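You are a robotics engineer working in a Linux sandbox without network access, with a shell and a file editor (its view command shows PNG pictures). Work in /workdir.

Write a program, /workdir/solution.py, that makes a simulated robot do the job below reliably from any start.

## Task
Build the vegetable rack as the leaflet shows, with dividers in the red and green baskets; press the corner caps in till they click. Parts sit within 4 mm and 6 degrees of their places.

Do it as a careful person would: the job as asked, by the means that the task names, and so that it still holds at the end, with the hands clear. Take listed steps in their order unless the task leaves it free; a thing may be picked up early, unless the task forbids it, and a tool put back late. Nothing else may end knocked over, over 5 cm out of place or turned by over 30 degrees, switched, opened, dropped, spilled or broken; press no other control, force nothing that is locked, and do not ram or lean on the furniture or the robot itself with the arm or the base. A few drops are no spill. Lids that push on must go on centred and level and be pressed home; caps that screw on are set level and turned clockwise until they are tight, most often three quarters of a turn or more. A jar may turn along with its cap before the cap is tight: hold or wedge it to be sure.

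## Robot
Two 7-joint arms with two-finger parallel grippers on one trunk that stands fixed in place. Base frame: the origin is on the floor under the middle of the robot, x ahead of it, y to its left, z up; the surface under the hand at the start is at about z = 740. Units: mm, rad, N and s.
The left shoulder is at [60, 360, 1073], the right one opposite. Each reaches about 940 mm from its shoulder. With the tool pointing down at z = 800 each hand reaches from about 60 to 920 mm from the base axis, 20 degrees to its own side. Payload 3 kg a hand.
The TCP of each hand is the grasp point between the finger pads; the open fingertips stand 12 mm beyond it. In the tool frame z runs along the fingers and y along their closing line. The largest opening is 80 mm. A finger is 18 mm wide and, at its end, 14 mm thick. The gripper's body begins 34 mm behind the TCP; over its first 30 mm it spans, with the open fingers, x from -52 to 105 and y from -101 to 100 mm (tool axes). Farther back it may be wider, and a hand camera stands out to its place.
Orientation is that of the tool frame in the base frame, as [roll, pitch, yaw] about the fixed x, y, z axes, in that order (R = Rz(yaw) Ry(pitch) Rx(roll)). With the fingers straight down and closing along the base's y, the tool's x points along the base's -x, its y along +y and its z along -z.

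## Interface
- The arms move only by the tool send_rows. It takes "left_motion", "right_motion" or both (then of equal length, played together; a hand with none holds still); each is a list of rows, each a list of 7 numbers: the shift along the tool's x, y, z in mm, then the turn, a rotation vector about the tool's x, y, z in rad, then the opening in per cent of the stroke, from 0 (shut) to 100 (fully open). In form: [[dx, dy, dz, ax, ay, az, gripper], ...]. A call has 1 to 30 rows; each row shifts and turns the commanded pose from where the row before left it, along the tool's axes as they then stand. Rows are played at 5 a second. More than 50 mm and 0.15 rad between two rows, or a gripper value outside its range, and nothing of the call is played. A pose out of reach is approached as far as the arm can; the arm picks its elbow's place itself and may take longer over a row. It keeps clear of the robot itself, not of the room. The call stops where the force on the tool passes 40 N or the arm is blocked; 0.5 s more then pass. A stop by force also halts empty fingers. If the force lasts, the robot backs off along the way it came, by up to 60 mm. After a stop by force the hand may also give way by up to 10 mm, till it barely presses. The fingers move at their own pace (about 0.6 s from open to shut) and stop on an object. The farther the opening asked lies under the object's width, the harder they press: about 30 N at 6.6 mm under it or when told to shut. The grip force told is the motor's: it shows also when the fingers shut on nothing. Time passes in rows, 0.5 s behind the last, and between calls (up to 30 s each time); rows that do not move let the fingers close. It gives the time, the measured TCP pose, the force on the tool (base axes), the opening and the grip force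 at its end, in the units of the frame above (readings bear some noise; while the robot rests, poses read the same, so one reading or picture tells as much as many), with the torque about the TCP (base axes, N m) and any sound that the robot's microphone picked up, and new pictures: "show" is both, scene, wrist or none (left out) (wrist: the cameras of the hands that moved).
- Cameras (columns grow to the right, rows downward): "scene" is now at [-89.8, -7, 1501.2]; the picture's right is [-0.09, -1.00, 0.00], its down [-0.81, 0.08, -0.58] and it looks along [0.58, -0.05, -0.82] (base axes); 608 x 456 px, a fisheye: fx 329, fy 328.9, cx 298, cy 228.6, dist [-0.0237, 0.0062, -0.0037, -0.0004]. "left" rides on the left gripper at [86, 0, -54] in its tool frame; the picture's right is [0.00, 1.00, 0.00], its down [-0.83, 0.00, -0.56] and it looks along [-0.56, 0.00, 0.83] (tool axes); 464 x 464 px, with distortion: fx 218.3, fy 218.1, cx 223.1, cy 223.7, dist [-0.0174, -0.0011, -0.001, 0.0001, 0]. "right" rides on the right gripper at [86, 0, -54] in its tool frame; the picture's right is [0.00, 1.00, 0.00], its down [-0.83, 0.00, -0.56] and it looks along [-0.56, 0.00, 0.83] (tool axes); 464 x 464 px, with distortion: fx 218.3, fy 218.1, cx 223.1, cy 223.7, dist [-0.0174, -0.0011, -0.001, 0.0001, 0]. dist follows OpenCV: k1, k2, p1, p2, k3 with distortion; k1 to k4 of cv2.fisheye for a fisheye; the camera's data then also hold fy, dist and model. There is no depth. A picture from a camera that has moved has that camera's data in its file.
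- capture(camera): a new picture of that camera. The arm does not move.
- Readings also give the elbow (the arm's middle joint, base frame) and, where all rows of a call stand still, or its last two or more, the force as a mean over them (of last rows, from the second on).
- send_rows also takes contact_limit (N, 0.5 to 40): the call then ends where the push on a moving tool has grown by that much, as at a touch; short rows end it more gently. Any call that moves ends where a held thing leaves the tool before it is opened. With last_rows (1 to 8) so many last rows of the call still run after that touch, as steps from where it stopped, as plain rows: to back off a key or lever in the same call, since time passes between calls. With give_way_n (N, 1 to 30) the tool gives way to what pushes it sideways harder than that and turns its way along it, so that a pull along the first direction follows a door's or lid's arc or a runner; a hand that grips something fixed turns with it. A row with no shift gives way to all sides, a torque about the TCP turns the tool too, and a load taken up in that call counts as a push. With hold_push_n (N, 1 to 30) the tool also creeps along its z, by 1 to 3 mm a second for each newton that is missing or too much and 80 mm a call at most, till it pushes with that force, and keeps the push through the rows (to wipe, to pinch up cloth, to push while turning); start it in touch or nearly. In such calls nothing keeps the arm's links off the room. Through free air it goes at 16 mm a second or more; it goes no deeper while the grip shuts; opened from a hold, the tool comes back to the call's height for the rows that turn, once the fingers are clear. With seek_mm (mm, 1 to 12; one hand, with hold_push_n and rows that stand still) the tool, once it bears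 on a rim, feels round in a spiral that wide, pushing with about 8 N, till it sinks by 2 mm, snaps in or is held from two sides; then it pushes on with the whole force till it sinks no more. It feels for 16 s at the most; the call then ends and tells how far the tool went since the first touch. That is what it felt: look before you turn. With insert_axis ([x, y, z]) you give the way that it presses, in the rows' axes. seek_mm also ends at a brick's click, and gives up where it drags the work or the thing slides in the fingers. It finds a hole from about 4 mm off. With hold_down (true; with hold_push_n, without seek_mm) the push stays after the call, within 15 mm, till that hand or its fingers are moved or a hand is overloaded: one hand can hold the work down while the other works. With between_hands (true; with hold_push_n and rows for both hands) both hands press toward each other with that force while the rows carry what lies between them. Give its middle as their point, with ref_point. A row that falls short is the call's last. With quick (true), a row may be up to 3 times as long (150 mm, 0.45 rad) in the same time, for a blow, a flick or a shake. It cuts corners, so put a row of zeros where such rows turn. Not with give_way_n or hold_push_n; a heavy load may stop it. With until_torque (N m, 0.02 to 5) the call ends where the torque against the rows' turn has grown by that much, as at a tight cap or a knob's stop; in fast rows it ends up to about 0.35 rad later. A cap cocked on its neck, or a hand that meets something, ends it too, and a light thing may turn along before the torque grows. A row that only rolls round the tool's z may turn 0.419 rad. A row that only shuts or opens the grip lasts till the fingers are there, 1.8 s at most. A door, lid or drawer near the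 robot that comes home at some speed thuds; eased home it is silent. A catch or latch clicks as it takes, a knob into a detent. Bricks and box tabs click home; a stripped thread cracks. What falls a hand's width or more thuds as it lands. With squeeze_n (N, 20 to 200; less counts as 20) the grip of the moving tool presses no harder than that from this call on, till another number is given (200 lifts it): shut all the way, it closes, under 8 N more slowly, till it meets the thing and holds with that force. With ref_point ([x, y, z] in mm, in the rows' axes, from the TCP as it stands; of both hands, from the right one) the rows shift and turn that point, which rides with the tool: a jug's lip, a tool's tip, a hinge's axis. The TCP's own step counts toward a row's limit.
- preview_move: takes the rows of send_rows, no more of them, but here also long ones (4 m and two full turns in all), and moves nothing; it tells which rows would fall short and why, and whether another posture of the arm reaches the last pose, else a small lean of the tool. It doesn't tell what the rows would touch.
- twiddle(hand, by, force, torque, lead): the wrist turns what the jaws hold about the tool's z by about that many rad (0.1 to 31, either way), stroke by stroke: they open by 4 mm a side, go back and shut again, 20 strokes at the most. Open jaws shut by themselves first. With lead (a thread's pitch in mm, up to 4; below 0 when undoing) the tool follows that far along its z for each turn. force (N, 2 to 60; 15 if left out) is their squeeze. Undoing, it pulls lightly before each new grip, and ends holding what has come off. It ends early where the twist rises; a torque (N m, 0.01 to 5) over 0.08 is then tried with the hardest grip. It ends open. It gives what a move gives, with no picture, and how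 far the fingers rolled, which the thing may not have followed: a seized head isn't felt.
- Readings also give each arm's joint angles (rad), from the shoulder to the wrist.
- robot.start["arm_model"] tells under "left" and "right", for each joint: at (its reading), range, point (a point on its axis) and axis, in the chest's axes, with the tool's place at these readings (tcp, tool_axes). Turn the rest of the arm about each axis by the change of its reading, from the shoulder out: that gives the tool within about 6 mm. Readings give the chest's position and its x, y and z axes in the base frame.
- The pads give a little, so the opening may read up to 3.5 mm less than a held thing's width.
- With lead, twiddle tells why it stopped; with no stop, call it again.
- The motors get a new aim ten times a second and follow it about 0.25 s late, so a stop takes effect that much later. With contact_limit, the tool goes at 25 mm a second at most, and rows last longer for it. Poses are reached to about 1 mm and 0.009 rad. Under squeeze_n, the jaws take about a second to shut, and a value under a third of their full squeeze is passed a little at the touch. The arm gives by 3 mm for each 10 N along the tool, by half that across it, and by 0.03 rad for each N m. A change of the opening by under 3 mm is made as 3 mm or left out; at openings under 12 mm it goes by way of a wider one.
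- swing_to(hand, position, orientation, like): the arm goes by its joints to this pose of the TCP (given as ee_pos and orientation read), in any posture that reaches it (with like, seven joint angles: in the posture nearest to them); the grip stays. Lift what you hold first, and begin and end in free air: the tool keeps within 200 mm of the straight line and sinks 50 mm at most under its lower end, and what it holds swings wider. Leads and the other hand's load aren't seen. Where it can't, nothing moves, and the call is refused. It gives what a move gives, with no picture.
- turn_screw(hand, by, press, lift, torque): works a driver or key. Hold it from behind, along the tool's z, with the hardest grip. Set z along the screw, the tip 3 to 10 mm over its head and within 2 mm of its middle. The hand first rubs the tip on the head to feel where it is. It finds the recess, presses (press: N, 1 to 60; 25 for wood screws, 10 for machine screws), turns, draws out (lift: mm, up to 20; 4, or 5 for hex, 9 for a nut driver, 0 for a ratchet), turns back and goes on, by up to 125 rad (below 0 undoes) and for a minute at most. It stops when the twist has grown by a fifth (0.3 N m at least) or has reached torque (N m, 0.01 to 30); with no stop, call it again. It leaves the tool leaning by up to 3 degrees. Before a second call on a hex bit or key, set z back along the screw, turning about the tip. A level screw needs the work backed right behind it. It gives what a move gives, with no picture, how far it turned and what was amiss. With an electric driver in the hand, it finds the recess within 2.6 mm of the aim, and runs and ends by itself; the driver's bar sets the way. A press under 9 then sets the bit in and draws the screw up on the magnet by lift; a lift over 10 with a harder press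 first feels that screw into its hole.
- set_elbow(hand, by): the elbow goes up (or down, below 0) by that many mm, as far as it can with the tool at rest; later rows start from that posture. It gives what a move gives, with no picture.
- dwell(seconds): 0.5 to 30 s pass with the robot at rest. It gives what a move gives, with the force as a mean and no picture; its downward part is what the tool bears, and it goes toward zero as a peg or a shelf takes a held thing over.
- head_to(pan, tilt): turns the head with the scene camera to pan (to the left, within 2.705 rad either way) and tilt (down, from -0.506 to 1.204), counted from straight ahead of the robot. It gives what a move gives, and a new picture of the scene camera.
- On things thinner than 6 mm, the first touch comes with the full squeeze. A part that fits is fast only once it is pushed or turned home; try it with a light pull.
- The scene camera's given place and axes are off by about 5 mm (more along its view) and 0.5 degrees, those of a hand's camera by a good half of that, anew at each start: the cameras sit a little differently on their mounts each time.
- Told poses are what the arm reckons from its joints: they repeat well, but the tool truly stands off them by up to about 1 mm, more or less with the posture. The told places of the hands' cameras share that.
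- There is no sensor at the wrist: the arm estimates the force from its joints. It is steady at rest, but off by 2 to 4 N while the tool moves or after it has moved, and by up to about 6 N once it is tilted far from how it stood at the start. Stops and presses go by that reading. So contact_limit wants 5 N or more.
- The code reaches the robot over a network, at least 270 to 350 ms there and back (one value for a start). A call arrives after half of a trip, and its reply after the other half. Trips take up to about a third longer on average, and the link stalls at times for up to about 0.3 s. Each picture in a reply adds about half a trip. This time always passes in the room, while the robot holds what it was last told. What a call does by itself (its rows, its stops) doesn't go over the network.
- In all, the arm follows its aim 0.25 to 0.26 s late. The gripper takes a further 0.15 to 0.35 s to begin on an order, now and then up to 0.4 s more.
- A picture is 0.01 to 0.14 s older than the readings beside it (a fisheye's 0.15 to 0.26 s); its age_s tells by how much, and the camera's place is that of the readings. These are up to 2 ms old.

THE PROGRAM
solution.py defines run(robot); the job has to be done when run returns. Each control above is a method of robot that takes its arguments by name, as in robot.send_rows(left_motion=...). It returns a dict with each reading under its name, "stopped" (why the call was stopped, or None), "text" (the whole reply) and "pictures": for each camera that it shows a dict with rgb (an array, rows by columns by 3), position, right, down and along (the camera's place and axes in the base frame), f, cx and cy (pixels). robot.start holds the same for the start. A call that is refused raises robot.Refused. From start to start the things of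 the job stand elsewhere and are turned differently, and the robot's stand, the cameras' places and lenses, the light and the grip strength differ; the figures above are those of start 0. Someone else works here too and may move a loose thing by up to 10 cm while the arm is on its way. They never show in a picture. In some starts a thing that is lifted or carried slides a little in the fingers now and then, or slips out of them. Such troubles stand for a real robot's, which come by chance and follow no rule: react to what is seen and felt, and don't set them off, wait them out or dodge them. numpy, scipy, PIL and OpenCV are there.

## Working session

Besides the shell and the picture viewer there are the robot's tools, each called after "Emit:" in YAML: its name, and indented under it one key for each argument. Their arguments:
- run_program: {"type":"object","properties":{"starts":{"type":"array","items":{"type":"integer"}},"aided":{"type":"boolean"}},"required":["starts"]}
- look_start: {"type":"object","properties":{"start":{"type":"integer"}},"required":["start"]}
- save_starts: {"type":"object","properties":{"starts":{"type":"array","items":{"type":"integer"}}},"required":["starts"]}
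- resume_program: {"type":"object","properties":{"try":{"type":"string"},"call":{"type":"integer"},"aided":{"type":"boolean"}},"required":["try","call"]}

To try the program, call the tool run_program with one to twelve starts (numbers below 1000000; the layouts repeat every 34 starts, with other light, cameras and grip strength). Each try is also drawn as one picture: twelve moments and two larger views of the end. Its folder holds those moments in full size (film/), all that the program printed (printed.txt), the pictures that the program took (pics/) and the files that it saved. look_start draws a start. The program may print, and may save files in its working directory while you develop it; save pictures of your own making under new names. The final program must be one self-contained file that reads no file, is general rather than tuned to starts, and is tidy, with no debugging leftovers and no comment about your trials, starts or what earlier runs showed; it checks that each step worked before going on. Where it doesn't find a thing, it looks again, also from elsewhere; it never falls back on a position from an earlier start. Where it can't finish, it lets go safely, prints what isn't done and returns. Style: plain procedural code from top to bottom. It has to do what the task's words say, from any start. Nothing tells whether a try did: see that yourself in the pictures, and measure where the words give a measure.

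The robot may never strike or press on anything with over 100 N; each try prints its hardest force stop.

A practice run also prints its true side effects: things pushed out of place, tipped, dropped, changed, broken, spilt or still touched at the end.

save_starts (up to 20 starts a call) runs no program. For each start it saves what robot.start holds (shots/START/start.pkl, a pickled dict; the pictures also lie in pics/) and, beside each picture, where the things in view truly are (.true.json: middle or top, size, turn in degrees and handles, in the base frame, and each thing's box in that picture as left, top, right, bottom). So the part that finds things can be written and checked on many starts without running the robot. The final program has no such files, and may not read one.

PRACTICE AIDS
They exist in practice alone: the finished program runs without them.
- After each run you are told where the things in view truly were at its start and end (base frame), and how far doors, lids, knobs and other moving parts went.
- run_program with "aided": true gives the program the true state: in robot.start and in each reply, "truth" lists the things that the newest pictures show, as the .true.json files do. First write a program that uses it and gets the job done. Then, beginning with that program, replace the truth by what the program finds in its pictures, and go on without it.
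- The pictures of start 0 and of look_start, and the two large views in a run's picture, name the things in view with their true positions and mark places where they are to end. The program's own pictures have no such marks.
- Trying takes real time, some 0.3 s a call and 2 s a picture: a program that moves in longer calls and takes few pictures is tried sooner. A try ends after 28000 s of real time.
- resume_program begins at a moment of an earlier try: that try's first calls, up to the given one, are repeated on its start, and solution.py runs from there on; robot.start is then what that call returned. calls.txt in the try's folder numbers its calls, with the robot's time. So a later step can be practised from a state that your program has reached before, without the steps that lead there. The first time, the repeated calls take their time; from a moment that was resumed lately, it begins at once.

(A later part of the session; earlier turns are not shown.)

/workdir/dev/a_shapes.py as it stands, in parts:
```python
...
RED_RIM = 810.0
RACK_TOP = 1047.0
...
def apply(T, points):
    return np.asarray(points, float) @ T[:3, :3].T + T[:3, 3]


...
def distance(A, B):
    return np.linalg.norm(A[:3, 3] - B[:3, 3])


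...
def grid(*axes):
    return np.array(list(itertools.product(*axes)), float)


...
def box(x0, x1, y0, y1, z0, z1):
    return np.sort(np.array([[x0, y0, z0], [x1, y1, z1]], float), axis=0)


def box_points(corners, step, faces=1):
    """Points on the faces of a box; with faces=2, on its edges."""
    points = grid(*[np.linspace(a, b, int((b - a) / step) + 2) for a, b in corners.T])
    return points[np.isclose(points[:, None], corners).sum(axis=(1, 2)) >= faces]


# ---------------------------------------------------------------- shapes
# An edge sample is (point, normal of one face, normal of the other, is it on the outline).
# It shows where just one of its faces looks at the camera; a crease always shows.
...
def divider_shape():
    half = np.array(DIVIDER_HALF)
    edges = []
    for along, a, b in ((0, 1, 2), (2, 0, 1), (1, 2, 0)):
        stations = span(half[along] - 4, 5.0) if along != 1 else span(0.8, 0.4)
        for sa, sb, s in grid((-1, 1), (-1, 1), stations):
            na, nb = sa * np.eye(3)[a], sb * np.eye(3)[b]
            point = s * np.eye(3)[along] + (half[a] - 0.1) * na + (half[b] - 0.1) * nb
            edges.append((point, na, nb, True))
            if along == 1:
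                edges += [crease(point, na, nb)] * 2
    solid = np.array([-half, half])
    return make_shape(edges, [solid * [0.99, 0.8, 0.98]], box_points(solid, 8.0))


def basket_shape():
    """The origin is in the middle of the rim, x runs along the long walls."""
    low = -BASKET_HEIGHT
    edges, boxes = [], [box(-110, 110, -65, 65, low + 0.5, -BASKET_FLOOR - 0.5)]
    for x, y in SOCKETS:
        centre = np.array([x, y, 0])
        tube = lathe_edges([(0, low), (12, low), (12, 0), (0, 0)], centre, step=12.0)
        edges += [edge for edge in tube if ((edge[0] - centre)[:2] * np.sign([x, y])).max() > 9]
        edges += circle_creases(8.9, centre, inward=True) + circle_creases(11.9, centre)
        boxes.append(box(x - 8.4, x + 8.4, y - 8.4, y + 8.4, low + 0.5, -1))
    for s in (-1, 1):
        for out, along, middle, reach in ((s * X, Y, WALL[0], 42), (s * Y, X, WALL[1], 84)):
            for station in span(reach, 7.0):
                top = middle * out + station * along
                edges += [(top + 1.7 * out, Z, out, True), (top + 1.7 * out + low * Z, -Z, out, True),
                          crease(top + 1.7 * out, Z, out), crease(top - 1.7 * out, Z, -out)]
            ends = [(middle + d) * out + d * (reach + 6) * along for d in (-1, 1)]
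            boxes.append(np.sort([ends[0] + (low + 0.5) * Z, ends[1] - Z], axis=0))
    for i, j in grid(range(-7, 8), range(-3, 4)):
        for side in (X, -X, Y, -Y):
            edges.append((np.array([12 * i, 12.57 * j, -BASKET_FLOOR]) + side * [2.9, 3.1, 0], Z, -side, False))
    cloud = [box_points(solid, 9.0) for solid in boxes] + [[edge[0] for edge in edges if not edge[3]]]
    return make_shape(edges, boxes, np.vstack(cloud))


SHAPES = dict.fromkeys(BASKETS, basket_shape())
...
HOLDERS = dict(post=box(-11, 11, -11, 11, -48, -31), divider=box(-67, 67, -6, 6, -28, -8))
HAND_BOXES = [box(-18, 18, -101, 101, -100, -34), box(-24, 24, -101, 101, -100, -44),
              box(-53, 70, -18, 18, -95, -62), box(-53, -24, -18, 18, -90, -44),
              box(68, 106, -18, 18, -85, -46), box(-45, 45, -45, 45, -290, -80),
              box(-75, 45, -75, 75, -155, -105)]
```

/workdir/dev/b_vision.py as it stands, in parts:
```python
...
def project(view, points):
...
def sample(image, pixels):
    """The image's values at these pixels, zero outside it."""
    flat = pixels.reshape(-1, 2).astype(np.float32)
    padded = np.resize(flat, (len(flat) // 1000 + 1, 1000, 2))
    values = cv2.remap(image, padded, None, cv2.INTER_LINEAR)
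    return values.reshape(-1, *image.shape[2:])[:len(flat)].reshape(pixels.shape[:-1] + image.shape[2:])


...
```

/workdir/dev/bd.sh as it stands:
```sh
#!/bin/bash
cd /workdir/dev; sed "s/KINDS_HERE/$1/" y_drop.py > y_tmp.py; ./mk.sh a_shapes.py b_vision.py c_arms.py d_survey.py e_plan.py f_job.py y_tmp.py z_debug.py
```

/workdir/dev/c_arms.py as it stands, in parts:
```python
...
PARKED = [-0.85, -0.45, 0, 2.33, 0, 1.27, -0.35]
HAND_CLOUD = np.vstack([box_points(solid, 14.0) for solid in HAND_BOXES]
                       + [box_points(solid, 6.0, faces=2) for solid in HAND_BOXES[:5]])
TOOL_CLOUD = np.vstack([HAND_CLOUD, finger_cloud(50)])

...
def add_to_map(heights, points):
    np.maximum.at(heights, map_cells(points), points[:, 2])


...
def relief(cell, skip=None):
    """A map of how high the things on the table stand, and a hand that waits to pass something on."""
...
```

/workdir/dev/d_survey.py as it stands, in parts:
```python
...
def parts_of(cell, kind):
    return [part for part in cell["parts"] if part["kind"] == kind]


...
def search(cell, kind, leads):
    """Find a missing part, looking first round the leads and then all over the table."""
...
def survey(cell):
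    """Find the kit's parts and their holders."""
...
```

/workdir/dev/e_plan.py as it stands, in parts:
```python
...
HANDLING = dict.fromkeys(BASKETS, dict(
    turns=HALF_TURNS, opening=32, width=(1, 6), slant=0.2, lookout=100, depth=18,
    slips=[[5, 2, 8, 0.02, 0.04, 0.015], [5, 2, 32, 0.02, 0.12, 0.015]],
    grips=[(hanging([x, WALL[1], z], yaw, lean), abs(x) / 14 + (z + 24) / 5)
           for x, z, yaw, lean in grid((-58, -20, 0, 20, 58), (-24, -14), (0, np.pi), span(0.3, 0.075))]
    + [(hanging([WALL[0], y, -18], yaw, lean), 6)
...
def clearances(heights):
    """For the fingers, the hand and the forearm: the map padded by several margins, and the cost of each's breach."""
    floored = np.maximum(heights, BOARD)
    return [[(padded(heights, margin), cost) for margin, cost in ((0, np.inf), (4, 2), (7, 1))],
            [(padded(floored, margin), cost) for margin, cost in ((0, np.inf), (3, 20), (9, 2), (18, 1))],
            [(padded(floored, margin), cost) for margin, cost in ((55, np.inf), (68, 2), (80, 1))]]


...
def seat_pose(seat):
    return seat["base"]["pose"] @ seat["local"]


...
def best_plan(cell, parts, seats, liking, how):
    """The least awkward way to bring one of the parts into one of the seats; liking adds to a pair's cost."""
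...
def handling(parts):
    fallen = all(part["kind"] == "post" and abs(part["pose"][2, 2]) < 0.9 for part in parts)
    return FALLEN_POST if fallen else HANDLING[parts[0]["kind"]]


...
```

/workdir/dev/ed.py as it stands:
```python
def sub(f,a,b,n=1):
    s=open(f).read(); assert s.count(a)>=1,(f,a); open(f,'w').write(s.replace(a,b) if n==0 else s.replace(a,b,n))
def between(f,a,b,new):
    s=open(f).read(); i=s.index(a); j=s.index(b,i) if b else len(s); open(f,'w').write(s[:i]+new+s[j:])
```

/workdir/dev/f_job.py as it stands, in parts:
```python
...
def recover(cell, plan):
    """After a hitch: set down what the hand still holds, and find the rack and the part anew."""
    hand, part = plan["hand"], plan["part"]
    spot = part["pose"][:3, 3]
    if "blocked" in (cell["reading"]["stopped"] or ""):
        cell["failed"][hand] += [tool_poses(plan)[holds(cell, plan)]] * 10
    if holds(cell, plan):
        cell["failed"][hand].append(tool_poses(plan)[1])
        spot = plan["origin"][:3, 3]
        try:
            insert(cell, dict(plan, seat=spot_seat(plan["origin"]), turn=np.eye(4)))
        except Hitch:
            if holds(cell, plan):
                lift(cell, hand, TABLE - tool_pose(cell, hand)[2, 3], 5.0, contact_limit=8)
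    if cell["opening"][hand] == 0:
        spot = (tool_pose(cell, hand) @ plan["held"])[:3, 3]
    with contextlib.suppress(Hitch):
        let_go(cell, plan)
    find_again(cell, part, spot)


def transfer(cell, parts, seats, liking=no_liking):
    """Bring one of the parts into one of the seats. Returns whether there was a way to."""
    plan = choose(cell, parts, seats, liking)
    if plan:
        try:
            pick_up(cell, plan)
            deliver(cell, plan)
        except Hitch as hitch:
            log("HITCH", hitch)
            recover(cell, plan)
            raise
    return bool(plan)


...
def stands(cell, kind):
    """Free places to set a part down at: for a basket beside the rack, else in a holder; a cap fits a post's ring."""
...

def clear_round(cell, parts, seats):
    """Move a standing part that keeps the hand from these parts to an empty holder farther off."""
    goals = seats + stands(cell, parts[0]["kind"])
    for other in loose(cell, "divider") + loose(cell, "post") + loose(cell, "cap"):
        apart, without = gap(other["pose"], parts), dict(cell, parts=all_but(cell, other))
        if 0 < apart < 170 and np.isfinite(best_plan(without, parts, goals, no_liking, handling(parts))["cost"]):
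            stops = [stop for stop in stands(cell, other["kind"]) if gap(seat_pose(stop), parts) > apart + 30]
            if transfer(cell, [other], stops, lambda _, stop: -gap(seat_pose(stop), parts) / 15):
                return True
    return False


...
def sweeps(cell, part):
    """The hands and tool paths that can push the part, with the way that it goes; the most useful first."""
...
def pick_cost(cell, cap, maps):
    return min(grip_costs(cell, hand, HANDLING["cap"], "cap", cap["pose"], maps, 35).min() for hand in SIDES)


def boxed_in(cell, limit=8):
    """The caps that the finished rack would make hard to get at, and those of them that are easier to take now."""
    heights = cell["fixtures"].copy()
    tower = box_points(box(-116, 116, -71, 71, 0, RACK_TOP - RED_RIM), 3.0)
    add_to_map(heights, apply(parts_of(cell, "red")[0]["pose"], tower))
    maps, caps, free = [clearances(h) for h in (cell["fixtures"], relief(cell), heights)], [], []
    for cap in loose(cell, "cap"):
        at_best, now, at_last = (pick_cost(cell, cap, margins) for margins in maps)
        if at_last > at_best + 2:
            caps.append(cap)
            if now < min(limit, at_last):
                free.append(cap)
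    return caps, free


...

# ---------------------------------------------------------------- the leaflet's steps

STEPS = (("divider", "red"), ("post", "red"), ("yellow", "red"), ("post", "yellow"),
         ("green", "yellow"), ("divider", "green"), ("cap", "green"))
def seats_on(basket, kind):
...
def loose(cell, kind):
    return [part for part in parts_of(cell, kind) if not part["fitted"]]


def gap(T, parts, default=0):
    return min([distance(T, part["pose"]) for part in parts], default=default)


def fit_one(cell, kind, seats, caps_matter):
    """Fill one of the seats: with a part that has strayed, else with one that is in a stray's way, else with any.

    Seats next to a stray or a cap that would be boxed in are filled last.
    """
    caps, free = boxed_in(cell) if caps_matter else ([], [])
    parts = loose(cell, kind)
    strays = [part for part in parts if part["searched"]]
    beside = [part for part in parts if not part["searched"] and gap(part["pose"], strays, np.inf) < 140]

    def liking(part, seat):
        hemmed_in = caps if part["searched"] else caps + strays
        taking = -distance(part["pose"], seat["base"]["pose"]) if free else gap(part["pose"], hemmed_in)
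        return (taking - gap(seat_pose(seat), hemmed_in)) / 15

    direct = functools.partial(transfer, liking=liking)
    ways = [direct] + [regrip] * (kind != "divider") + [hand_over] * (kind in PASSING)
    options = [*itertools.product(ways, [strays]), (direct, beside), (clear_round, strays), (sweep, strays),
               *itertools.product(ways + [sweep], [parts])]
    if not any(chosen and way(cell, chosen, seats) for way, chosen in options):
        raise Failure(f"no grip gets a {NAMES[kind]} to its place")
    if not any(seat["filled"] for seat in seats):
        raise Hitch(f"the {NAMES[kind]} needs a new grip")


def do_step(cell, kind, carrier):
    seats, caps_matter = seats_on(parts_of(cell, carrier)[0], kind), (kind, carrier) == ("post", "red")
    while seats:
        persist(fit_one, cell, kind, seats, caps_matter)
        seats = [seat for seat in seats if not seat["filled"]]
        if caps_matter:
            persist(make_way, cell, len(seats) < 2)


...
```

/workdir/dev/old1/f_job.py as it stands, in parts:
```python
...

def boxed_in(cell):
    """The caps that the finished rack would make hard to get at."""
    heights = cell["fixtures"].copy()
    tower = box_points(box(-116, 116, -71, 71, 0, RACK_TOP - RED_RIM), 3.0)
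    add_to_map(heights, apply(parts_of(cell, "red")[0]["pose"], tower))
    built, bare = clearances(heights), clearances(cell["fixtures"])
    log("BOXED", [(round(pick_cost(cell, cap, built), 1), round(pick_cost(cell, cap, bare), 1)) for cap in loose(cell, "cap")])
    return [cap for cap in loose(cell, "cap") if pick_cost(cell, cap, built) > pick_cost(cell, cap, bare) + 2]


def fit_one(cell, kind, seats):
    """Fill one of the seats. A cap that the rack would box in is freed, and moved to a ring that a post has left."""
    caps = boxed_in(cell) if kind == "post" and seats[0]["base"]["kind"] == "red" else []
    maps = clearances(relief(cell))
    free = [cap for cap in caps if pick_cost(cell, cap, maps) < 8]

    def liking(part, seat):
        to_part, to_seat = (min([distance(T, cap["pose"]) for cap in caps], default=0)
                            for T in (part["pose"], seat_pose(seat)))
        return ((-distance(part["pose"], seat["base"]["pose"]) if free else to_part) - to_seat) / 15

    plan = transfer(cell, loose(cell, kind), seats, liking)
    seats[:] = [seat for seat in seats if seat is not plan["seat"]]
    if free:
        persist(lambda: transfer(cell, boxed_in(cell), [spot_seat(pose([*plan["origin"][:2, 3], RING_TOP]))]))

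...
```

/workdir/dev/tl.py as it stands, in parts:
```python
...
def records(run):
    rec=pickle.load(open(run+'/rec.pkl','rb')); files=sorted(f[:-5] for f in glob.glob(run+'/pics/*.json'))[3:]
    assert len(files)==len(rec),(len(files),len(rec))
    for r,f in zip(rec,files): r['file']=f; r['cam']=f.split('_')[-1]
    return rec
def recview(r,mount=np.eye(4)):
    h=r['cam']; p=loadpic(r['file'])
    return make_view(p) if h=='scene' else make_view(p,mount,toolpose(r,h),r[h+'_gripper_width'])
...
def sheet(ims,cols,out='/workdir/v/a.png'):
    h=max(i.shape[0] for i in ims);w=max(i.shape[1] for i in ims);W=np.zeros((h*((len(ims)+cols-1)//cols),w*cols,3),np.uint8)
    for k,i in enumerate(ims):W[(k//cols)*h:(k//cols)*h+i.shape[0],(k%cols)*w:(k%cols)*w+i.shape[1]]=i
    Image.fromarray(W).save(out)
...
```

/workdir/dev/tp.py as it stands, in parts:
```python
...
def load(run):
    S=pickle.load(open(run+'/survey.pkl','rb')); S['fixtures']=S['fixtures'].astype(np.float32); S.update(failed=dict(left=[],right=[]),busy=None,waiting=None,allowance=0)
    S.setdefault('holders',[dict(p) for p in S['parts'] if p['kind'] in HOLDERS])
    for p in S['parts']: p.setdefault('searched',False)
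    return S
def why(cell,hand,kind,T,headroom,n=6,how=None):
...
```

```bash
cd /workdir/dev && cat t34.py t52.py; ls ../runs/038_start236/pics | sed -n 1,200p | tr '\n' ' '; cat tl.py | head -50
```

```text
from tp import *
import sys
ims=[]
for a in sys.argv[2:]:
    run,line,*k=a.split(':'); run='/workdir/runs/'+run; R=records(run); L=open(run+'/log.txt').read().split('\n')
    ns=[int(l.split()[0]) for l in L[:int(line)] if ' capture ' in l]
    for j in (k or ['1']):
        r=[r for r in R if r['n']==ns[-int(j)]][0]; ims.append(np.array(Image.open(r['file']+'.png').convert('RGB')))
sheet(ims,int(sys.argv[1]))
from tp import *
import tp,sys
def built(run,upto=6):
    cell=load(run)
    for kind,carrier in STEPS[:upto]:
        ps=loose(cell,kind)
        for p,s in zip(ps,seats_on(parts_of(cell,carrier)[0],kind)): p['pose']=seat_pose(s); p['fitted']=True
    return cell
if __name__=='__main__':
    cell=built('../runs/024_start151'); caps=parts_of(cell,'cap')
    for p,s in zip(caps[:3],seats_on(parts_of(cell,'green')[0],'cap')): p['pose']=seat_pose(s); p['fitted']=True
    cap=caps[3]; cap['pose']=pose([577.4,-199.8,764.3],np.pi/2*Y); cap['searched']=True
    maps=clearances(relief(cell)); way=-Y
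    rear=pose([577.4,-185,752],-np.pi/2*Z)
    for hand in SIDES:
        c=grip_costs(cell,hand,SWEEPING,'cap',rear,maps,0)[0]; o=np.argsort(c)[:4]; print(hand,c[o],[(rear@SWEEPING['grips'][i][0])[:3,2] for i in o])
        why(cell,hand,'cap',rear,0,3,SWEEPING)
000_left.json 000_left.png 000_right.json 000_right.png 000_scene.json 000_scene.png 004_scene.json 004_scene.png 007_left.json 007_left.png 010_left.json 010_left.png 013_left.json 013_left.png 016_left.json 016_left.png 018_left.json 018_left.png 021_left.json 021_left.png 025_right.json 025_right.png 028_right.json 028_right.png 031_right.json 031_right.png 034_right.json 034_right.png 036_right.json 036_right.png 039_right.json 039_right.png 046_left.json 046_left.png 051_left.json 051_left.png 058_left.json 058_left.png 063_left.json 063_left.png 068_left.json 068_left.png 075_left.json 075_left.png 080_left.json 080_left.png 085_left.json 085_left.png 090_left.json 090_left.png 095_left.json 095_left.png 100_left.json 100_left.png 105_left.json 105_left.png 111_right.json 111_right.png 116_right.json 116_right.png 121_right.json 121_right.png 126_right.json 126_right.png 134_left.json 134_left.png 136_left.json 136_left.png 138_left.json 138_left.png 142_right.json 142_right.png 144_right.json 144_right.png 146_right.json 146_right.png 148_right.json 148_right.png 151_right.json 151_right.png 153_right.json 153_right.png 157_right.json 157_right.png 165_left.json 165_left.png 168_left.json 168_left.png 170_left.json 170_left.png 173_right.json 173_right.png 176_right.json 176_right.png 178_right.json 178_right.png 180_right.json 180_right.png 182_right.json 182_right.png 184_right.json 184_right.png 190_left.json 190_left.png 196_left.json 196_left.png 198_left.json 198_left.png 201_left.json 201_left.png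 204_right.json 204_right.png 206_right.json 206_right.png 208_right.json 208_right.png 211_right.json 211_right.png 213_right.json 213_right.png 215_right.json 215_right.png 222_left.json 222_left.png 228_left.json 228_left.png 230_left.json 230_left.png 232_left.json 232_left.png 236_right.json 236_right.png 238_right.json 238_right.png 240_right.json 240_right.png 242_right.json 242_right.png 244_right.json 244_right.png 246_right.json 246_right.png 251_right.json 251_right.png 255_right.json 255_right.png 261_right.json 261_right.png 267_left.json 267_left.png 271_left.json 271_left.png 277_left.json 277_left.png 282_left.json 282_left.png 286_left.json 286_left.png 291_left.json 291_left.png 295_left.json 295_left.png 299_left.json 299_left.png 305_left.json 305_left.png 309_left.json 309_left.png 313_left.json 313_left.png 318_left.json 318_left.png 322_left.json 322_left.png 327_left.json 327_left.png 332_left.json 332_left.png 338_right.json 338_right.png 343_right.json 343_right.png 348_right.json 348_right.png 355_left.json 355_left.png 359_left.json 359_left.png 365_left.json 365_left.png 369_left.json 369_left.png 374_left.json 374_left.png 380_left.json 380_left.png 384_left.json 384_left.png 389_left.json 389_left.png import os; os.environ["OMP_NUM_THREADS"]=os.environ["OPENBLAS_NUM_THREADS"]="1"
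import json,glob,pickle,os,time
from PIL import Image
for f in ('a_shapes.py','b_vision.py'): exec(open('/workdir/dev/'+f).read())
np.set_printoptions(precision=2,suppress=True,linewidth=170)
def loadpic(path):
    c=json.load(open(path+'.json')); c['rgb']=np.array(Image.open(path+'.png').convert('RGB')); return c
def toolpose(r,h):
    T=np.eye(4);T[:3,:3]=Rotation.from_euler('xyz',r[h+'_orientation']).as_matrix();T[:3,3]=r[h+'_ee_pos'];return T
def records(run):
    rec=pickle.load(open(run+'/rec.pkl','rb')); files=sorted(f[:-5] for f in glob.glob(run+'/pics/*.json'))[3:]
    assert len(files)==len(rec),(len(files),len(rec))
    for r,f in zip(rec,files): r['file']=f; r['cam']=f.split('_')[-1]
    return rec
def recview(r,mount=np.eye(4)):
    h=r['cam']; p=loadpic(r['file'])
    return make_view(p) if h=='scene' else make_view(p,mount,toolpose(r,h),r[h+'_gripper_width'])
def truth(i):
    T={}
    for c in ['scene','left','right']:
        for t in json.load(open(f'/workdir/shots/{i%34}/pics/000_{c}.true.json'))['things']: T[(t['name'],tuple(t['centre']))]=t
    T=list(T.values()); d=np.mean([t['centre'] for t in T if 'divider' in t['name']],0)
    T.append(dict(name='red rack basket',centre=[d[0]+170,d[1],785],yaw=-90,tilt=0)); return T
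def kindof(t):
    n=t['name']; return 'divider' if 'divider' in n else 'post' if 'post' in n else 'cap' if 'cap' in n else n.split()[0]
def truepose(t):
    k=kindof(t); c=np.array(t['centre'],float); y=np.radians(t['yaw'])
    if k in BASKETS: return pose(c+[0,0,25],[0,0,y])
    if k=='divider': return pose(c,[0,0,y+np.pi/2])
    if k=='cap': return pose(c-[0,0,1.5])
    return pose(c)
def draw(view,items,s=2,win=1.5):
    im=cv2.resize((view['rgb'].clip(0,255)*(0.6+0.4*view['clear'][...,None])).astype(np.uint8),None,fx=s,fy=s,interpolation=cv2.INTER_CUBIC)
    for kind,T in items:
        P,n,_,o,c=edge_offsets(view,kind,T,win,())
        for uv,oo,cc in zip(project(view,P),o,c):
            cv2.circle(im,tuple(np.round((uv+.5)*s-.5).astype(int)),1,(0,255,255) if abs(oo)<.9 and cc>.5 else (255,0,255),-1)
    return im
def sheet(ims,cols,out='/workdir/v/a.png'):
    h=max(i.shape[0] for i in ims);w=max(i.shape[1] for i in ims);W=np.zeros((h*((len(ims)+cols-1)//cols),w*cols,3),np.uint8)
    for k,i in enumerate(ims):W[(k//cols)*h:(k//cols)*h+i.shape[0],(k%cols)*w:(k%cols)*w+i.shape[1]]=i
    Image.fromarray(W).save(out)
def alltruth(R,n=11):
    T={}
    for r in R[:n]:
        for t in r['truth'] or []: T[(t['name'],tuple(t['centre']))]=t
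    return list(T.values())
```

```bash
cd /workdir/dev && cat tp.py && cat > t59.py <<'E'
from tp import *
run='../runs/038_start236'; cell=load(run); R=records(run)
ims=[]
for r in R:
    if r['file'].split('/')[-1] in ('134_left','136_left','138_left','157_right'):
        v=recview(r,cell['mounts'][r['cam']])
        # orthophoto at z=772
        xs,ys=np.meshgrid(np.arange(505,305,-0.4),np.arange(130,-70,-0.4),indexing='ij')
        P=np.stack([xs,ys,np.full_like(xs,772)],-1); im=np.ascontiguousarray(sample(v['rgb'],project(v,P)).clip(0,255).astype(np.uint8))
        for y in (95,45,-5):
            for sx in (-67,67):
                for sy in (-6,6): cv2.circle(im,(int((130-y-sy)/.4),int((505-400-sx)/.4)),2,(0,255,255),-1)
        ims.append(im)
sheet(ims,2)
E
python3 t59.py
```

```text
from tl import *
for f in ('c_arms.py','d_survey.py','e_plan.py','f_job.py'): exec(open('/workdir/dev/'+f).read())
log=lambda *a: None
def load(run):
    S=pickle.load(open(run+'/survey.pkl','rb')); S['fixtures']=S['fixtures'].astype(np.float32); S.update(failed=dict(left=[],right=[]),busy=None,waiting=None,allowance=0)
    S.setdefault('holders',[dict(p) for p in S['parts'] if p['kind'] in HOLDERS])
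    for p in S['parts']: p.setdefault('searched',False)
    return S
def why(cell,hand,kind,T,headroom,n=6,how=None):
    how=how or HANDLING[kind]; maps=clearances(relief(cell))
    poses=np.array([T@t@g for t in how['turns'] for g,_ in how['grips']])
    _,b,_,roll,*lean=about_shoulder(hand,poses).T; tilt=np.hypot(*lean)
    st=np.maximum(*[abs(stretch(hand,shifted(poses,r*Z))-468) for r in(0,headroom)])
    ok=(tilt<1.6)&(abs(roll+.8)<2.7)&(abs(poses[:,2,1])<how['slant'])
    f=carried(poses,finger_cloud(how['opening']))
    V=np.column_stack([st-244,underside(kind,T)+1-f[...,2].min(1),rise_needed(maps[0][0][0],f),rise_needed(maps[1][0][0],carried(poses,HAND_CLOUD)),rise_needed(maps[2][0][0],forearm_points(hand,poses))])
    order=np.argsort(np.maximum(V,0).sum(1)+1000*~ok+tilt)
    for i in order[:n]: print(hand,ok[i],'turn',i//len(how['grips']),'grip',i%len(how['grips']),'roll %.2f'%roll[i],'lean',np.array(lean)[:,i],'strain/floor/fing/hand/arm',V[i].round(1))
def showmap(cell):
    h=relief(cell); im=cv2.applyColorMap(np.clip((h-740)/300*255,0,255).astype(np.uint8),cv2.COLORMAP_JET)[::-1,::-1,::-1]
    return np.ascontiguousarray(im)
def events(run,tag,kind):
    """(log line, record) of each tagged look"""
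    R={r['n']:r for r in records(run)}; n=None; out=[]
    for l in open(run+'/log.txt'):
        w=l.split()
        if w and w[0].isdigit() and w[1]=='capture': n=int(w[0])
        if w[:2]==[tag,kind]: out.append((l.strip(),R[n]))
    return out
```

View /workdir/v/a.png

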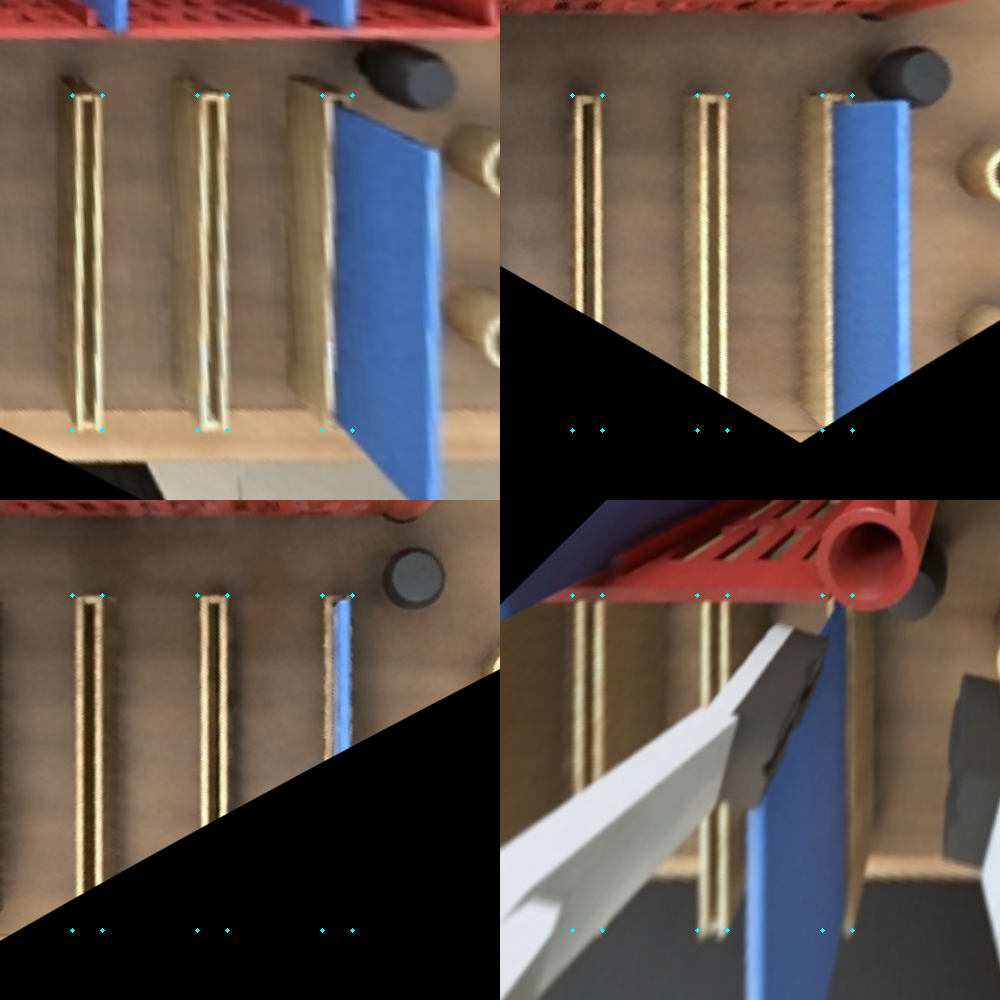

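```bash
cd /workdir/dev && cat t17.py ed.py; grep -h "^PLAN cap" ../runs/*_start{32,66,100,134,168,202}/log.txt 2>/dev/null | grep "47[0-9]\.[0-9]* *-3" | cut -c1-200; ls -d ../runs/*_start{32,66,100,134,168,202} 2>/dev/null; python3 -c "
from tp import *
for k in ('red','post','cap','divider'): print(k,len(SHAPES[k]['cloud']))
print(len(HAND_CLOUD))"
```

```text
from tp import *
import sys,tp
def transfer(cell,parts,seats,liking=no_liking):
    if not(parts and seats): return False
    k=parts[0]['kind']; how=HANDLING[k]; p=best_plan(cell,parts,seats,liking,how); h=p['hand']; cell['busy']=h
    if not np.isfinite(p['cost']): print(' INF',k,end=''); return False
    A,B=tool_poses(p); a=about_shoulder(h,np.array([A,B]))
    st=stretch(h,np.array(carrying_way(cell,p,A,B))).max()
    c=p['cost']-liking(p['part'],p['seat'])
    print(f" {k[0]}{h[0]}{c:.0f}"+(f"z{abs(p['grip'][2,3]):.0f}" if k!='cap' and abs(p['grip'][2,3])!=dict(post=19,divider=7).get(k,24) else '')+(f"/{np.hypot(*a[0,4:]):.2f}" if np.hypot(*a[0,4:])>.2 else '')+(f"!{st:.0f}" if st>700 else ''),end='')
    p['part']['pose']=seat_pose(p['seat'])@p['turn'];p['part']['fitted']=p['seat']['filled']=p['seat']['base']['kind'] is not None
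    return True
tp.transfer=transfer
for run in sys.argv[1:]:
    cell=load(run); print(run[-8:],end='')
    for kind,carrier in STEPS: print(' |',end=''); do_step(cell,kind,carrier)
    print()
def sub(f,a,b,n=1):
    s=open(f).read(); assert s.count(a)>=1,(f,a); open(f,'w').write(s.replace(a,b) if n==0 else s.replace(a,b,n))
def between(f,a,b,new):
    s=open(f).read(); i=s.index(a); j=s.index(b,i) if b else len(s); open(f,'w').write(s[:i]+new+s[j:])
PLAN cap left inf [473.76 -34.09 764.09] [ 627.74  -31.26 1030.  ] [ 0.76  1.04 -1.08 -0.96 -1.23 -0.86] [-1.99  0.   11.83]
PLAN cap left inf [473.76 -34.09 764.09] [435.09 -78.92 767.5 ] [ 0.76  1.04 -1.08  0.87  1.14 -0.97] [-1.99  0.   11.83]
PLAN cap left inf [473.76 -34.09 764.09] [ 420.     71.04 1020.  ] [ 2.16  3.12 -0.35 -1.27  1.5   0.47] [  0.   0. -14.]
PLAN cap right 10.5 [473.38 -35.16 764.06] [ 434.01 -144.79  767.5 ] [ 0.93 -0.   -0.   -0.26  0.   -0.  ] [-0.  0. 14.]
../runs/018_start134
../runs/019_start168
../runs/024_start202
red 2736
post 240
cap 132
divider 306
2448
```

```bash
cd /workdir/dev && python3 - <<'E'
from ed import *
sub('a_shapes.py','''# ---------------------------------------------------------------- shapes
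''','''def box_cloud(solid, face_step, edge_step):
    return np.vstack([box_points(solid, face_step), box_points(solid, edge_step, faces=2)])


# ---------------------------------------------------------------- shapes
''')
sub('a_shapes.py','''faces=1):
    """Points on the faces of a box; with faces=2, on its edges."""
    points = grid(*[np.linspace(a, b, int((b - a) / step) + 2) for a, b in corners.T])
    return points[np.isclose(points[:, None], corners).sum(axis=(1, 2)) >= faces]
''','''faces=1):
    """Points on the faces of a box; with faces=2, on its edges."""
    points = grid(*[np.linspace(a, b, int((b - a) / step) + 2) for a, b in corners.T])
    return points[np.isclose(points[:, None], corners).sum(axis=(1, 2)) >= faces]
''')
sub('a_shapes.py',"box_points(solid, 8.0))","box_cloud(solid, 8.0, 3.0))")
sub('a_shapes.py',"cloud = [box_points(solid, 9.0) for solid in boxes] + [[edge[0] for edge in edges if not edge[3]]]",
 "cloud = [box_cloud(solid, 10.0, 4.0) for solid in boxes] + [[edge[0] for edge in edges if not edge[3]]]")
sub('c_arms.py','''HAND_CLOUD = np.vstack([box_points(solid, 14.0) for solid in HAND_BOXES]
                       + [box_points(solid, 6.0, faces=2) for solid in HAND_BOXES[:5]])
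''','''HAND_CLOUD = np.vstack([box_cloud(solid, 14.0, 5.0 if solid[1, 2] > -70 else 14.0) for solid in HAND_BOXES])
''')
sub('f_job.py','''        taking = -distance(part["pose"], seat["base"]["pose"]) if free else gap(part["pose"], hemmed_in)''',
'''        frees_ring = free and kind == "post"
        taking = -distance(part["pose"], seat["base"]["pose"]) if frees_ring else gap(part["pose"], hemmed_in)''')
sub('f_job.py','''(kind, carrier) == ("post", "red")''','''carrier == "red" and kind in HOLDERS''')
E
python3 -c "
from tp import *
for k in ('red','post','cap','divider'): print(k,len(SHAPES[k]['cloud']))
print(len(HAND_CLOUD))"; time python3 t17.py ../runs/038_start236 ../runs/024_start202
```

```text
red 3588
post 240
cap 132
divider 526
2788
start236 | dl5 dl5 | pl6z19 pl6z19 pr6 pr5 | yl4 | pl4 pl5 pl6 pl7 | gr5 | dl5 dl6 | cl3 cl3 cr4 cr16/0.60
start202 | dl5 dl5 | pl6z19 pl6z19 pr6 pr5 | yl4 | pl4 pl5 pl6 pl7 | gr5 | dl4 dl6 | cl3 cl3 cr4 INF cap INF capTraceback (most recent call last):
  File "/workdir/dev/t17.py", line 16, in <module>
    for kind,carrier in STEPS: print(' |',end=''); do_step(cell,kind,carrier)
                                                   ~~~~~~~^^^^^^^^^^^^^^^^^^^
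  File "<string>", line 418, in do_step
  File "<string>", line 205, in persist
  File "<string>", line 410, in fit_one
tp.Failure: no grip gets a cap to its place

real	2m20.617s
user	2m15.475s
sys	0m5.115s
```

```bash
cd /workdir/dev && cat > t60.py <<'E'
from tp import *
import time
for run in ('../runs/024_start202',):
    cell=load(run); cap=min(parts_of(cell,'cap'),key=lambda p:np.linalg.norm(p['pose'][:2,3]-[473,-35])); print(cap['pose'][:3,3],parts_of(cell,'red')[0]['pose'][:3,3])
    def rep(tag):
        t=time.time(); maps=clearances(relief(cell)); t1=time.time(); c=pick_cost(cell,cap,maps); t2=time.time()
        sw=list(itertools.islice(sweeps(cell,cap),2)); print(tag,round(c,1),'sweeps',[(h,w.round(2),p[0][:3,2].round(2),p[0][:3,3]) for h,p,w in sw],'t %.1f %.1f %.1f'%(t1-t,t2-t1,time.time()-t2))
        why(cell,'right','cap',cap['pose'],35,3)
    rep('start')
    for kind,carrier in STEPS[:6]:
        ps=sorted(loose(cell,kind),key=lambda p:distance(p['pose'],cap['pose']))
        for p,s in zip(ps,sorted(seats_on(parts_of(cell,carrier)[0],kind),key=lambda s:-distance(seat_pose(s),cap['pose']))):
            p['pose']=seat_pose(s); p['fitted']=True
            if carrier=='red': rep(kind)
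    rep('end')
E
python3 t60.py
```

```text
[473.38 -35.16 764.06] [569.04  70.15 810.  ]
start inf sweeps [] t 0.0 0.4 2.9
right True turn 11 grip 9 roll -2.21 lean [0.12 0.09] strain/floor/fing/hand/arm [-235.7  -13.    12.6   17.7  -86.5]
right True turn 23 grip 11 roll 0.93 lean [0.12 0.09] strain/floor/fing/hand/arm [-235.7  -13.    12.6   17.7  -86.5]
right True turn 23 grip 12 roll 0.93 lean [0.24 0.18] strain/floor/fing/hand/arm [-227.1  -13.    19.4   12.   -89.7]
divider inf sweeps [] t 0.0 0.3 2.9
right True turn 0 grip 11 roll 0.67 lean [0.09 0.12] strain/floor/fing/hand/arm [-241.3  -13.     3.8   -0.2  -89.1]
right True turn 12 grip 9 roll -2.48 lean [0.09 0.12] strain/floor/fing/hand/arm [-241.3  -13.     3.8    0.1  -89.1]
right True turn 13 grip 9 roll -2.74 lean [0.06 0.14] strain/floor/fing/hand/arm [-238.3  -13.     5.4   -0.2  -91.2]
divider inf sweeps [] t 0.0 0.3 2.9
right True turn 12 grip 9 roll -2.48 lean [0.09 0.12] strain/floor/fing/hand/arm [-241.3  -13.     3.8    0.8  -89.1]
right True turn 0 grip 11 roll 0.67 lean [0.09 0.12] strain/floor/fing/hand/arm [-241.3  -13.     3.8    0.8  -89.1]
right True turn 13 grip 9 roll -2.74 lean [0.06 0.14] strain/floor/fing/hand/arm [-238.3  -13.     5.4   -0.2  -91.2]
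post 25.3 sweeps [] t 0.0 0.3 2.8
right True turn 11 grip 12 roll -2.21 lean [-0.24 -0.18] strain/floor/fing/hand/arm [-186.7  -13.   -12.9   -6.7  -46.1]
right True turn 23 grip 8 roll 0.93 lean [-0.24 -0.18] strain/floor/fing/hand/arm [-186.7  -13.   -12.9   -6.7  -46.1]
right True turn 23 grip 7 roll 0.93 lean [-0.36 -0.27] strain/floor/fing/hand/arm [-176.2  -13.   -11.6   -4.1  -42.9]
post 5.3 sweeps [] t 0.0 0.3 2.9
right True turn 11 grip 12 roll -2.21 lean [-0.24 -0.18] strain/floor/fing/hand/arm [-186.7  -13.   -12.9   -6.7  -46.1]
right True turn 23 grip 8 roll 0.93 lean [-0.24 -0.18] strain/floor/fing/hand/arm [-186.7  -13.   -12.9   -6.7  -46.1]
right True turn 23 grip 7 roll 0.93 lean [-0.36 -0.27] strain/floor/fing/hand/arm [-176.2  -13.   -11.6   -4.1  -42.9]
post 5.3 sweeps [] t 0.0 0.3 2.8
right True turn 11 grip 12 roll -2.21 lean [-0.24 -0.18] strain/floor/fing/hand/arm [-186.7  -13.   -12.9   -6.7  -58. ]
right True turn 23 grip 8 roll 0.93 lean [-0.24 -0.18] strain/floor/fing/hand/arm [-186.7  -13.   -12.9   -6.7  -58. ]
right True turn 23 grip 7 roll 0.93 lean [-0.36 -0.27] strain/floor/fing/hand/arm [-176.2  -13.   -11.6   -4.1  -57.4]
post 13.9 sweeps [] t 0.0 0.3 2.9
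right True turn 12 grip 16 roll -2.47 lean [-0.56 -0.71] strain/floor/fing/hand/arm [-142.3  -13.    -0.3   -8.2 -119.8]
right True turn 0 grip 6 roll 0.67 lean [-0.37 -0.47] strain/floor/fing/hand/arm [-151.8  -13.     0.4   -7.1 -136. ]
right True turn 3 grip 6 roll -0.12 lean [ 0.07 -0.6 ] strain/floor/fing/hand/arm [-137.9  -13.     3.9   -7.1  -72.1]
yellow inf sweeps [] t 0.0 0.3 2.8
right True turn 0 grip 6 roll 0.67 lean [-0.37 -0.47] strain/floor/fing/hand/arm [-151.8  -13.     0.4   -7.1 -136. ]
right True turn 12 grip 17 roll -2.47 lean [-0.65 -0.82] strain/floor/fing/hand/arm [-142.   -13.     1.     5.  -102.9]
right True turn 13 grip 17 roll -2.74 lean [-0.41 -0.97] strain/floor/fing/hand/arm [-135.6  -13.     4.3    5.  -103.2]
end inf sweeps [] t 0.0 0.3 2.8
right True turn 0 grip 6 roll 0.67 lean [-0.37 -0.47] strain/floor/fing/hand/arm [-151.8  -13.     0.4   -7.1 -136. ]
right True turn 12 grip 17 roll -2.47 lean [-0.65 -0.82] strain/floor/fing/hand/arm [-142.   -13.     1.     5.  -102.9]
right True turn 13 grip 17 roll -2.74 lean [-0.41 -0.97] strain/floor/fing/hand/arm [-135.6  -13.     4.3    5.  -103.2]
```

```bash
cd /workdir/dev && cat > t61.py <<'E'
from tp import *
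import tp,sys
def transfer(cell,parts,seats,liking=no_liking):
    if not(parts and seats): print('  none',len(parts),len(seats)); return False
    k=parts[0]['kind']; p=best_plan(cell,parts,seats,liking,HANDLING[k]); cell['busy']=p['hand']
    print(k,p['hand'],round(p['cost'],1),p['part']['pose'][:3,3],seat_pose(p['seat'])[:3,3])
    if not np.isfinite(p['cost']): return False
    p['part']['pose']=seat_pose(p['seat'])@p['turn'];p['part']['fitted']=p['seat']['filled']=p['seat']['base']['kind'] is not None
    return True
tp.transfer=transfer
pc=tp.pick_cost
def pick_cost(cell,cap,maps):
    c=pc(cell,cap,maps)
    if abs(cap['pose'][1,3]+35)<5: print('   pc',round(c,1),end='')
    return c
tp.pick_cost=pick_cost
cell=load(sys.argv[1])
for kind,carrier in STEPS[:2]: do_step(cell,kind,carrier)
E
time python3 t61.py ../runs/024_start202
```

```text
   pc 0.4   pc inf   pc infdivider left 0.5 [399.1   44.91 780.37] [569.06 106.45 792.  ]
   pc 0.4   pc inf   pc inf  none 0 0
   pc 0.4   pc inf   pc infdivider left 7.0 [399.07  94.33 780.27] [569.01  33.85 792.  ]
   pc 0.4   pc inf   pc inf  none 0 0
   pc 0.4   pc inf   pc infpost left -7.4 [434.1  -79.93 800.04] [627.11 173.11 840.  ]
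   pc 0.4   pc inf   pc inf  none 0 0
   pc 0.4   pc inf   pc infpost left -0.7 [364.02 -79.91 799.99] [511.11 173.19 840.  ]
   pc 0.4   pc inf   pc inf  none 0 1
   pc 0.4   pc inf   pc infpost right 2.4 [ 434.01 -144.79  799.97] [626.96 -32.89 839.99]
   pc 0.4   pc inf   pc inf  none 0 2
   pc 0.4   pc inf   pc infpost right 10.0 [ 364.1  -144.65  799.93] [510.96 -32.81 839.99]
   pc 0.4   pc inf   pc inf  none 0 3
real	0m53.830s
user	0m51.313s
sys	0m2.483s
```

```bash
cd /workdir/dev && python3 - <<'E'
from ed import *
sub('f_job.py','''        frees_ring = free and kind == "post"
        taking = -distance(part["pose"], seat["base"]["pose"]) if frees_ring else gap(part["pose"], hemmed_in)''','''        taking = -distance(part["pose"], seat["base"]["pose"]) if free else gap(part["pose"], hemmed_in)''')
sub('f_job.py','''carrier == "red" and kind in HOLDERS''','''(kind, carrier) == ("post", "red")''')
sub('f_job.py','def clear_round(cell, parts, seats):','def clear_round(cell, parts, seats, bar=np.inf):')
sub('f_job.py','''np.isfinite(best_plan(without, parts, goals, no_liking, handling(parts))["cost"]):''','''best_plan(without, parts, goals, no_liking, handling(parts))["cost"] < bar:''')
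between('f_job.py','def boxed_in(','# ---------------------------------------------------------------- the leaflet','''def boxed_in(cell):
    """The caps that the finished rack would make hard to get at, each with the cost of taking it now and then."""
    heights = cell["fixtures"].copy()
    tower = box_points(box(-116, 116, -71, 71, 0, RACK_TOP - RED_RIM), 3.0)
    add_to_map(heights, apply(parts_of(cell, "red")[0]["pose"], tower))
    maps = [clearances(each) for each in (cell["fixtures"], relief(cell), heights)]
    costs = [(cap, *(pick_cost(cell, cap, margins) for margins in maps)) for cap in loose(cell, "cap")]
    return [(cap, now, then) for cap, at_best, now, then in costs if then > at_best + 2]


def easier_now(boxed, bar=8):
    return [cap for cap, now, then in boxed if now < min(then, bar)]


def make_way(cell, last_chance):
    """Move a cap that the rack would box in to the farthest empty ring."""
    rack, boxed = parts_of(cell, "red")[0]["pose"], boxed_in(cell)
    rings = [ring for ring in stands(cell, "cap") if distance(seat_pose(ring), rack) > 240]
    if last_chance and any(clear_round(cell, [cap], rings, min(costs)) for cap, *costs in boxed if min(costs) > 12):
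        return make_way(cell, last_chance)
    caps = easier_now(boxed, 40 if last_chance else 8)
    return transfer(cell, caps, rings, lambda cap, ring: -distance(seat_pose(ring), rack) / 15)


''')
sub('f_job.py','''    caps, free = boxed_in(cell) if caps_matter else ([], [])
    parts = loose(cell, kind)
''','''    parts, boxed = loose(cell, kind), boxed_in(cell) if caps_matter else []
    caps, free = [cap for cap, *_ in boxed], easier_now(boxed)
''')
E
time python3 t61.py ../runs/024_start202 & python3 t17.py ../runs/038_start236; wait
```

```text
divider left 4.5 [399.07  94.33 780.27] [569.06 106.45 792.  ]
divider left 5.1 [399.1   44.91 780.37] [569.01  33.85 792.  ]
   pc 0.4   pc inf   pc infpost left -7.4 [434.1  -79.93 800.04] [627.11 173.11 840.  ]
   pc 0.4   pc inf   pc inf  none 0 0
   pc 0.4   pc inf   pc infpost left -0.7 [364.02 -79.91 799.99] [511.11 173.19 840.  ]
   pc 0.4   pc inf   pc inf  none 0 1
   pc 0.4   pc inf   pc infpost right 2.4 [ 434.01 -144.79  799.97] [626.96 -32.89 839.99]
   pc 0.4   pc inf   pc infdivider right -3.6 [399.28  -4.8  780.18] [399.07  94.33 780.27]
   pc 0.4   pc 5.3   pc infcap right -8.5 [473.38 -35.16 764.06] [364.02 -79.91 767.5 ]
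post right 5.0 [ 364.1  -144.65  799.93] [510.96 -32.81 839.99]
  none 0 2
start236 | dl4 dl5 | pl6z19 pl6z19 pr6 pr5 | yl4 | pl4 pl5 pl6 pl7 | gr5 | dl5 dl6 | cl3 cl3 cr4 cr16/0.60
real	0m52.556s
user	0m49.614s
sys	0m2.373s
```

```bash
cd /workdir/dev && sed -i 's/if min(costs) > 12)/if min(costs) > 8)/' f_job.py && cat > all17.sh <<'E'
#!/bin/bash
# offline plans for the latest survey of each layout
cd /workdir/dev
python3 - <<'P' > /tmp/runs17.txt
import glob,os
L={}
for r in sorted(glob.glob('../runs/*')):
    if os.path.exists(r+'/survey.pkl'): L[int(r.split('start')[1])%34]=r
for k in sorted(L): print(L[k])
P
cat /tmp/runs17.txt | xargs -P 2 -n 1 sh -c 'echo "$(( $(echo $0 | sed s/.*start//) % 34 )) $(python3 t17.py $0 2>&1 | tr "\n" " " | cut -c1-200)"' > /tmp/out17.txt
sort -n /tmp/out17.txt
E
chmod +x all17.sh; ./all17.sh
```

```text
Still running in the background as job /tmp/bash_jobs.1000/af26d575bd7a (pid 9681).
```

```bash
cd /workdir/dev && cat > final.py <<'E'
import re,sys,subprocess
s=''.join(open(f).read() for f in 'a_shapes.py b_vision.py c_arms.py d_survey.py e_plan.py f_job.py'.split())
s=re.sub(r'except Hitch as hitch:\n( *log\("HITCH", hitch\)\n)', 'except Hitch:\n', s)
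s=re.sub(r'(?m)^ *(log\(|_pickle\.dump).*\n','',s)
s=re.sub(r'\n{2,}(# -{20})',r'\n\n\n\1',s)
s=re.sub(r'\n{4,}','\n\n\n',s).rstrip()+'\n'
out=sys.argv[1] if len(sys.argv)>1 else '/workdir/solution.py'
open(out,'w').write(s); compile(s,out,'exec')
for n,l in enumerate(s.split('\n'),1):
    if len(l)>120 or re.search(r'(?<![.\w"])(log|check)\(|truth|pickle|open\(',l): print(n,len(l),l)
print(len(s.split('\n')),'lines')
E
python3 final.py /tmp/final.py; python3 -m pyflakes /tmp/final.py 2>&1 | head; python3 -m pycodestyle --max-line-length=120 /tmp/final.py 2>&1 | head
```

```text
1019 125         for offset, lean in (([-200, 130 * side, 210], 0.3), ([-200, 330 * side, 210], 0.3), ([-110, 300 * side, 230], 0.1)):
1031 122     cell["holders"] = [dict(part) for part in cell["parts"] if part["kind"] in HOLDERS and abs(part["pose"][2, 2]) > 0.98]
1055 121     turns=HALF_TURNS + [DOWN @ turn for turn in HALF_TURNS], opening=24, width=(1.5, 6), slant=0.2, lookout=64, depth=46,
1087 124                        for gap, z, yaw, lean in grid((15, 21, 32), (1.5, 17), span(np.pi, np.pi / 2)[1:], span(0.6, 0.15))])
1350 121         if not (sits_home(cell, [view], part) or sits_home(cell, views_round(cell, part["pose"][:3, 3] - 20 * Z), part)):
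1639 lines
python3.13: No module named pyflakes
python3.13: No module named pycodestyle
```

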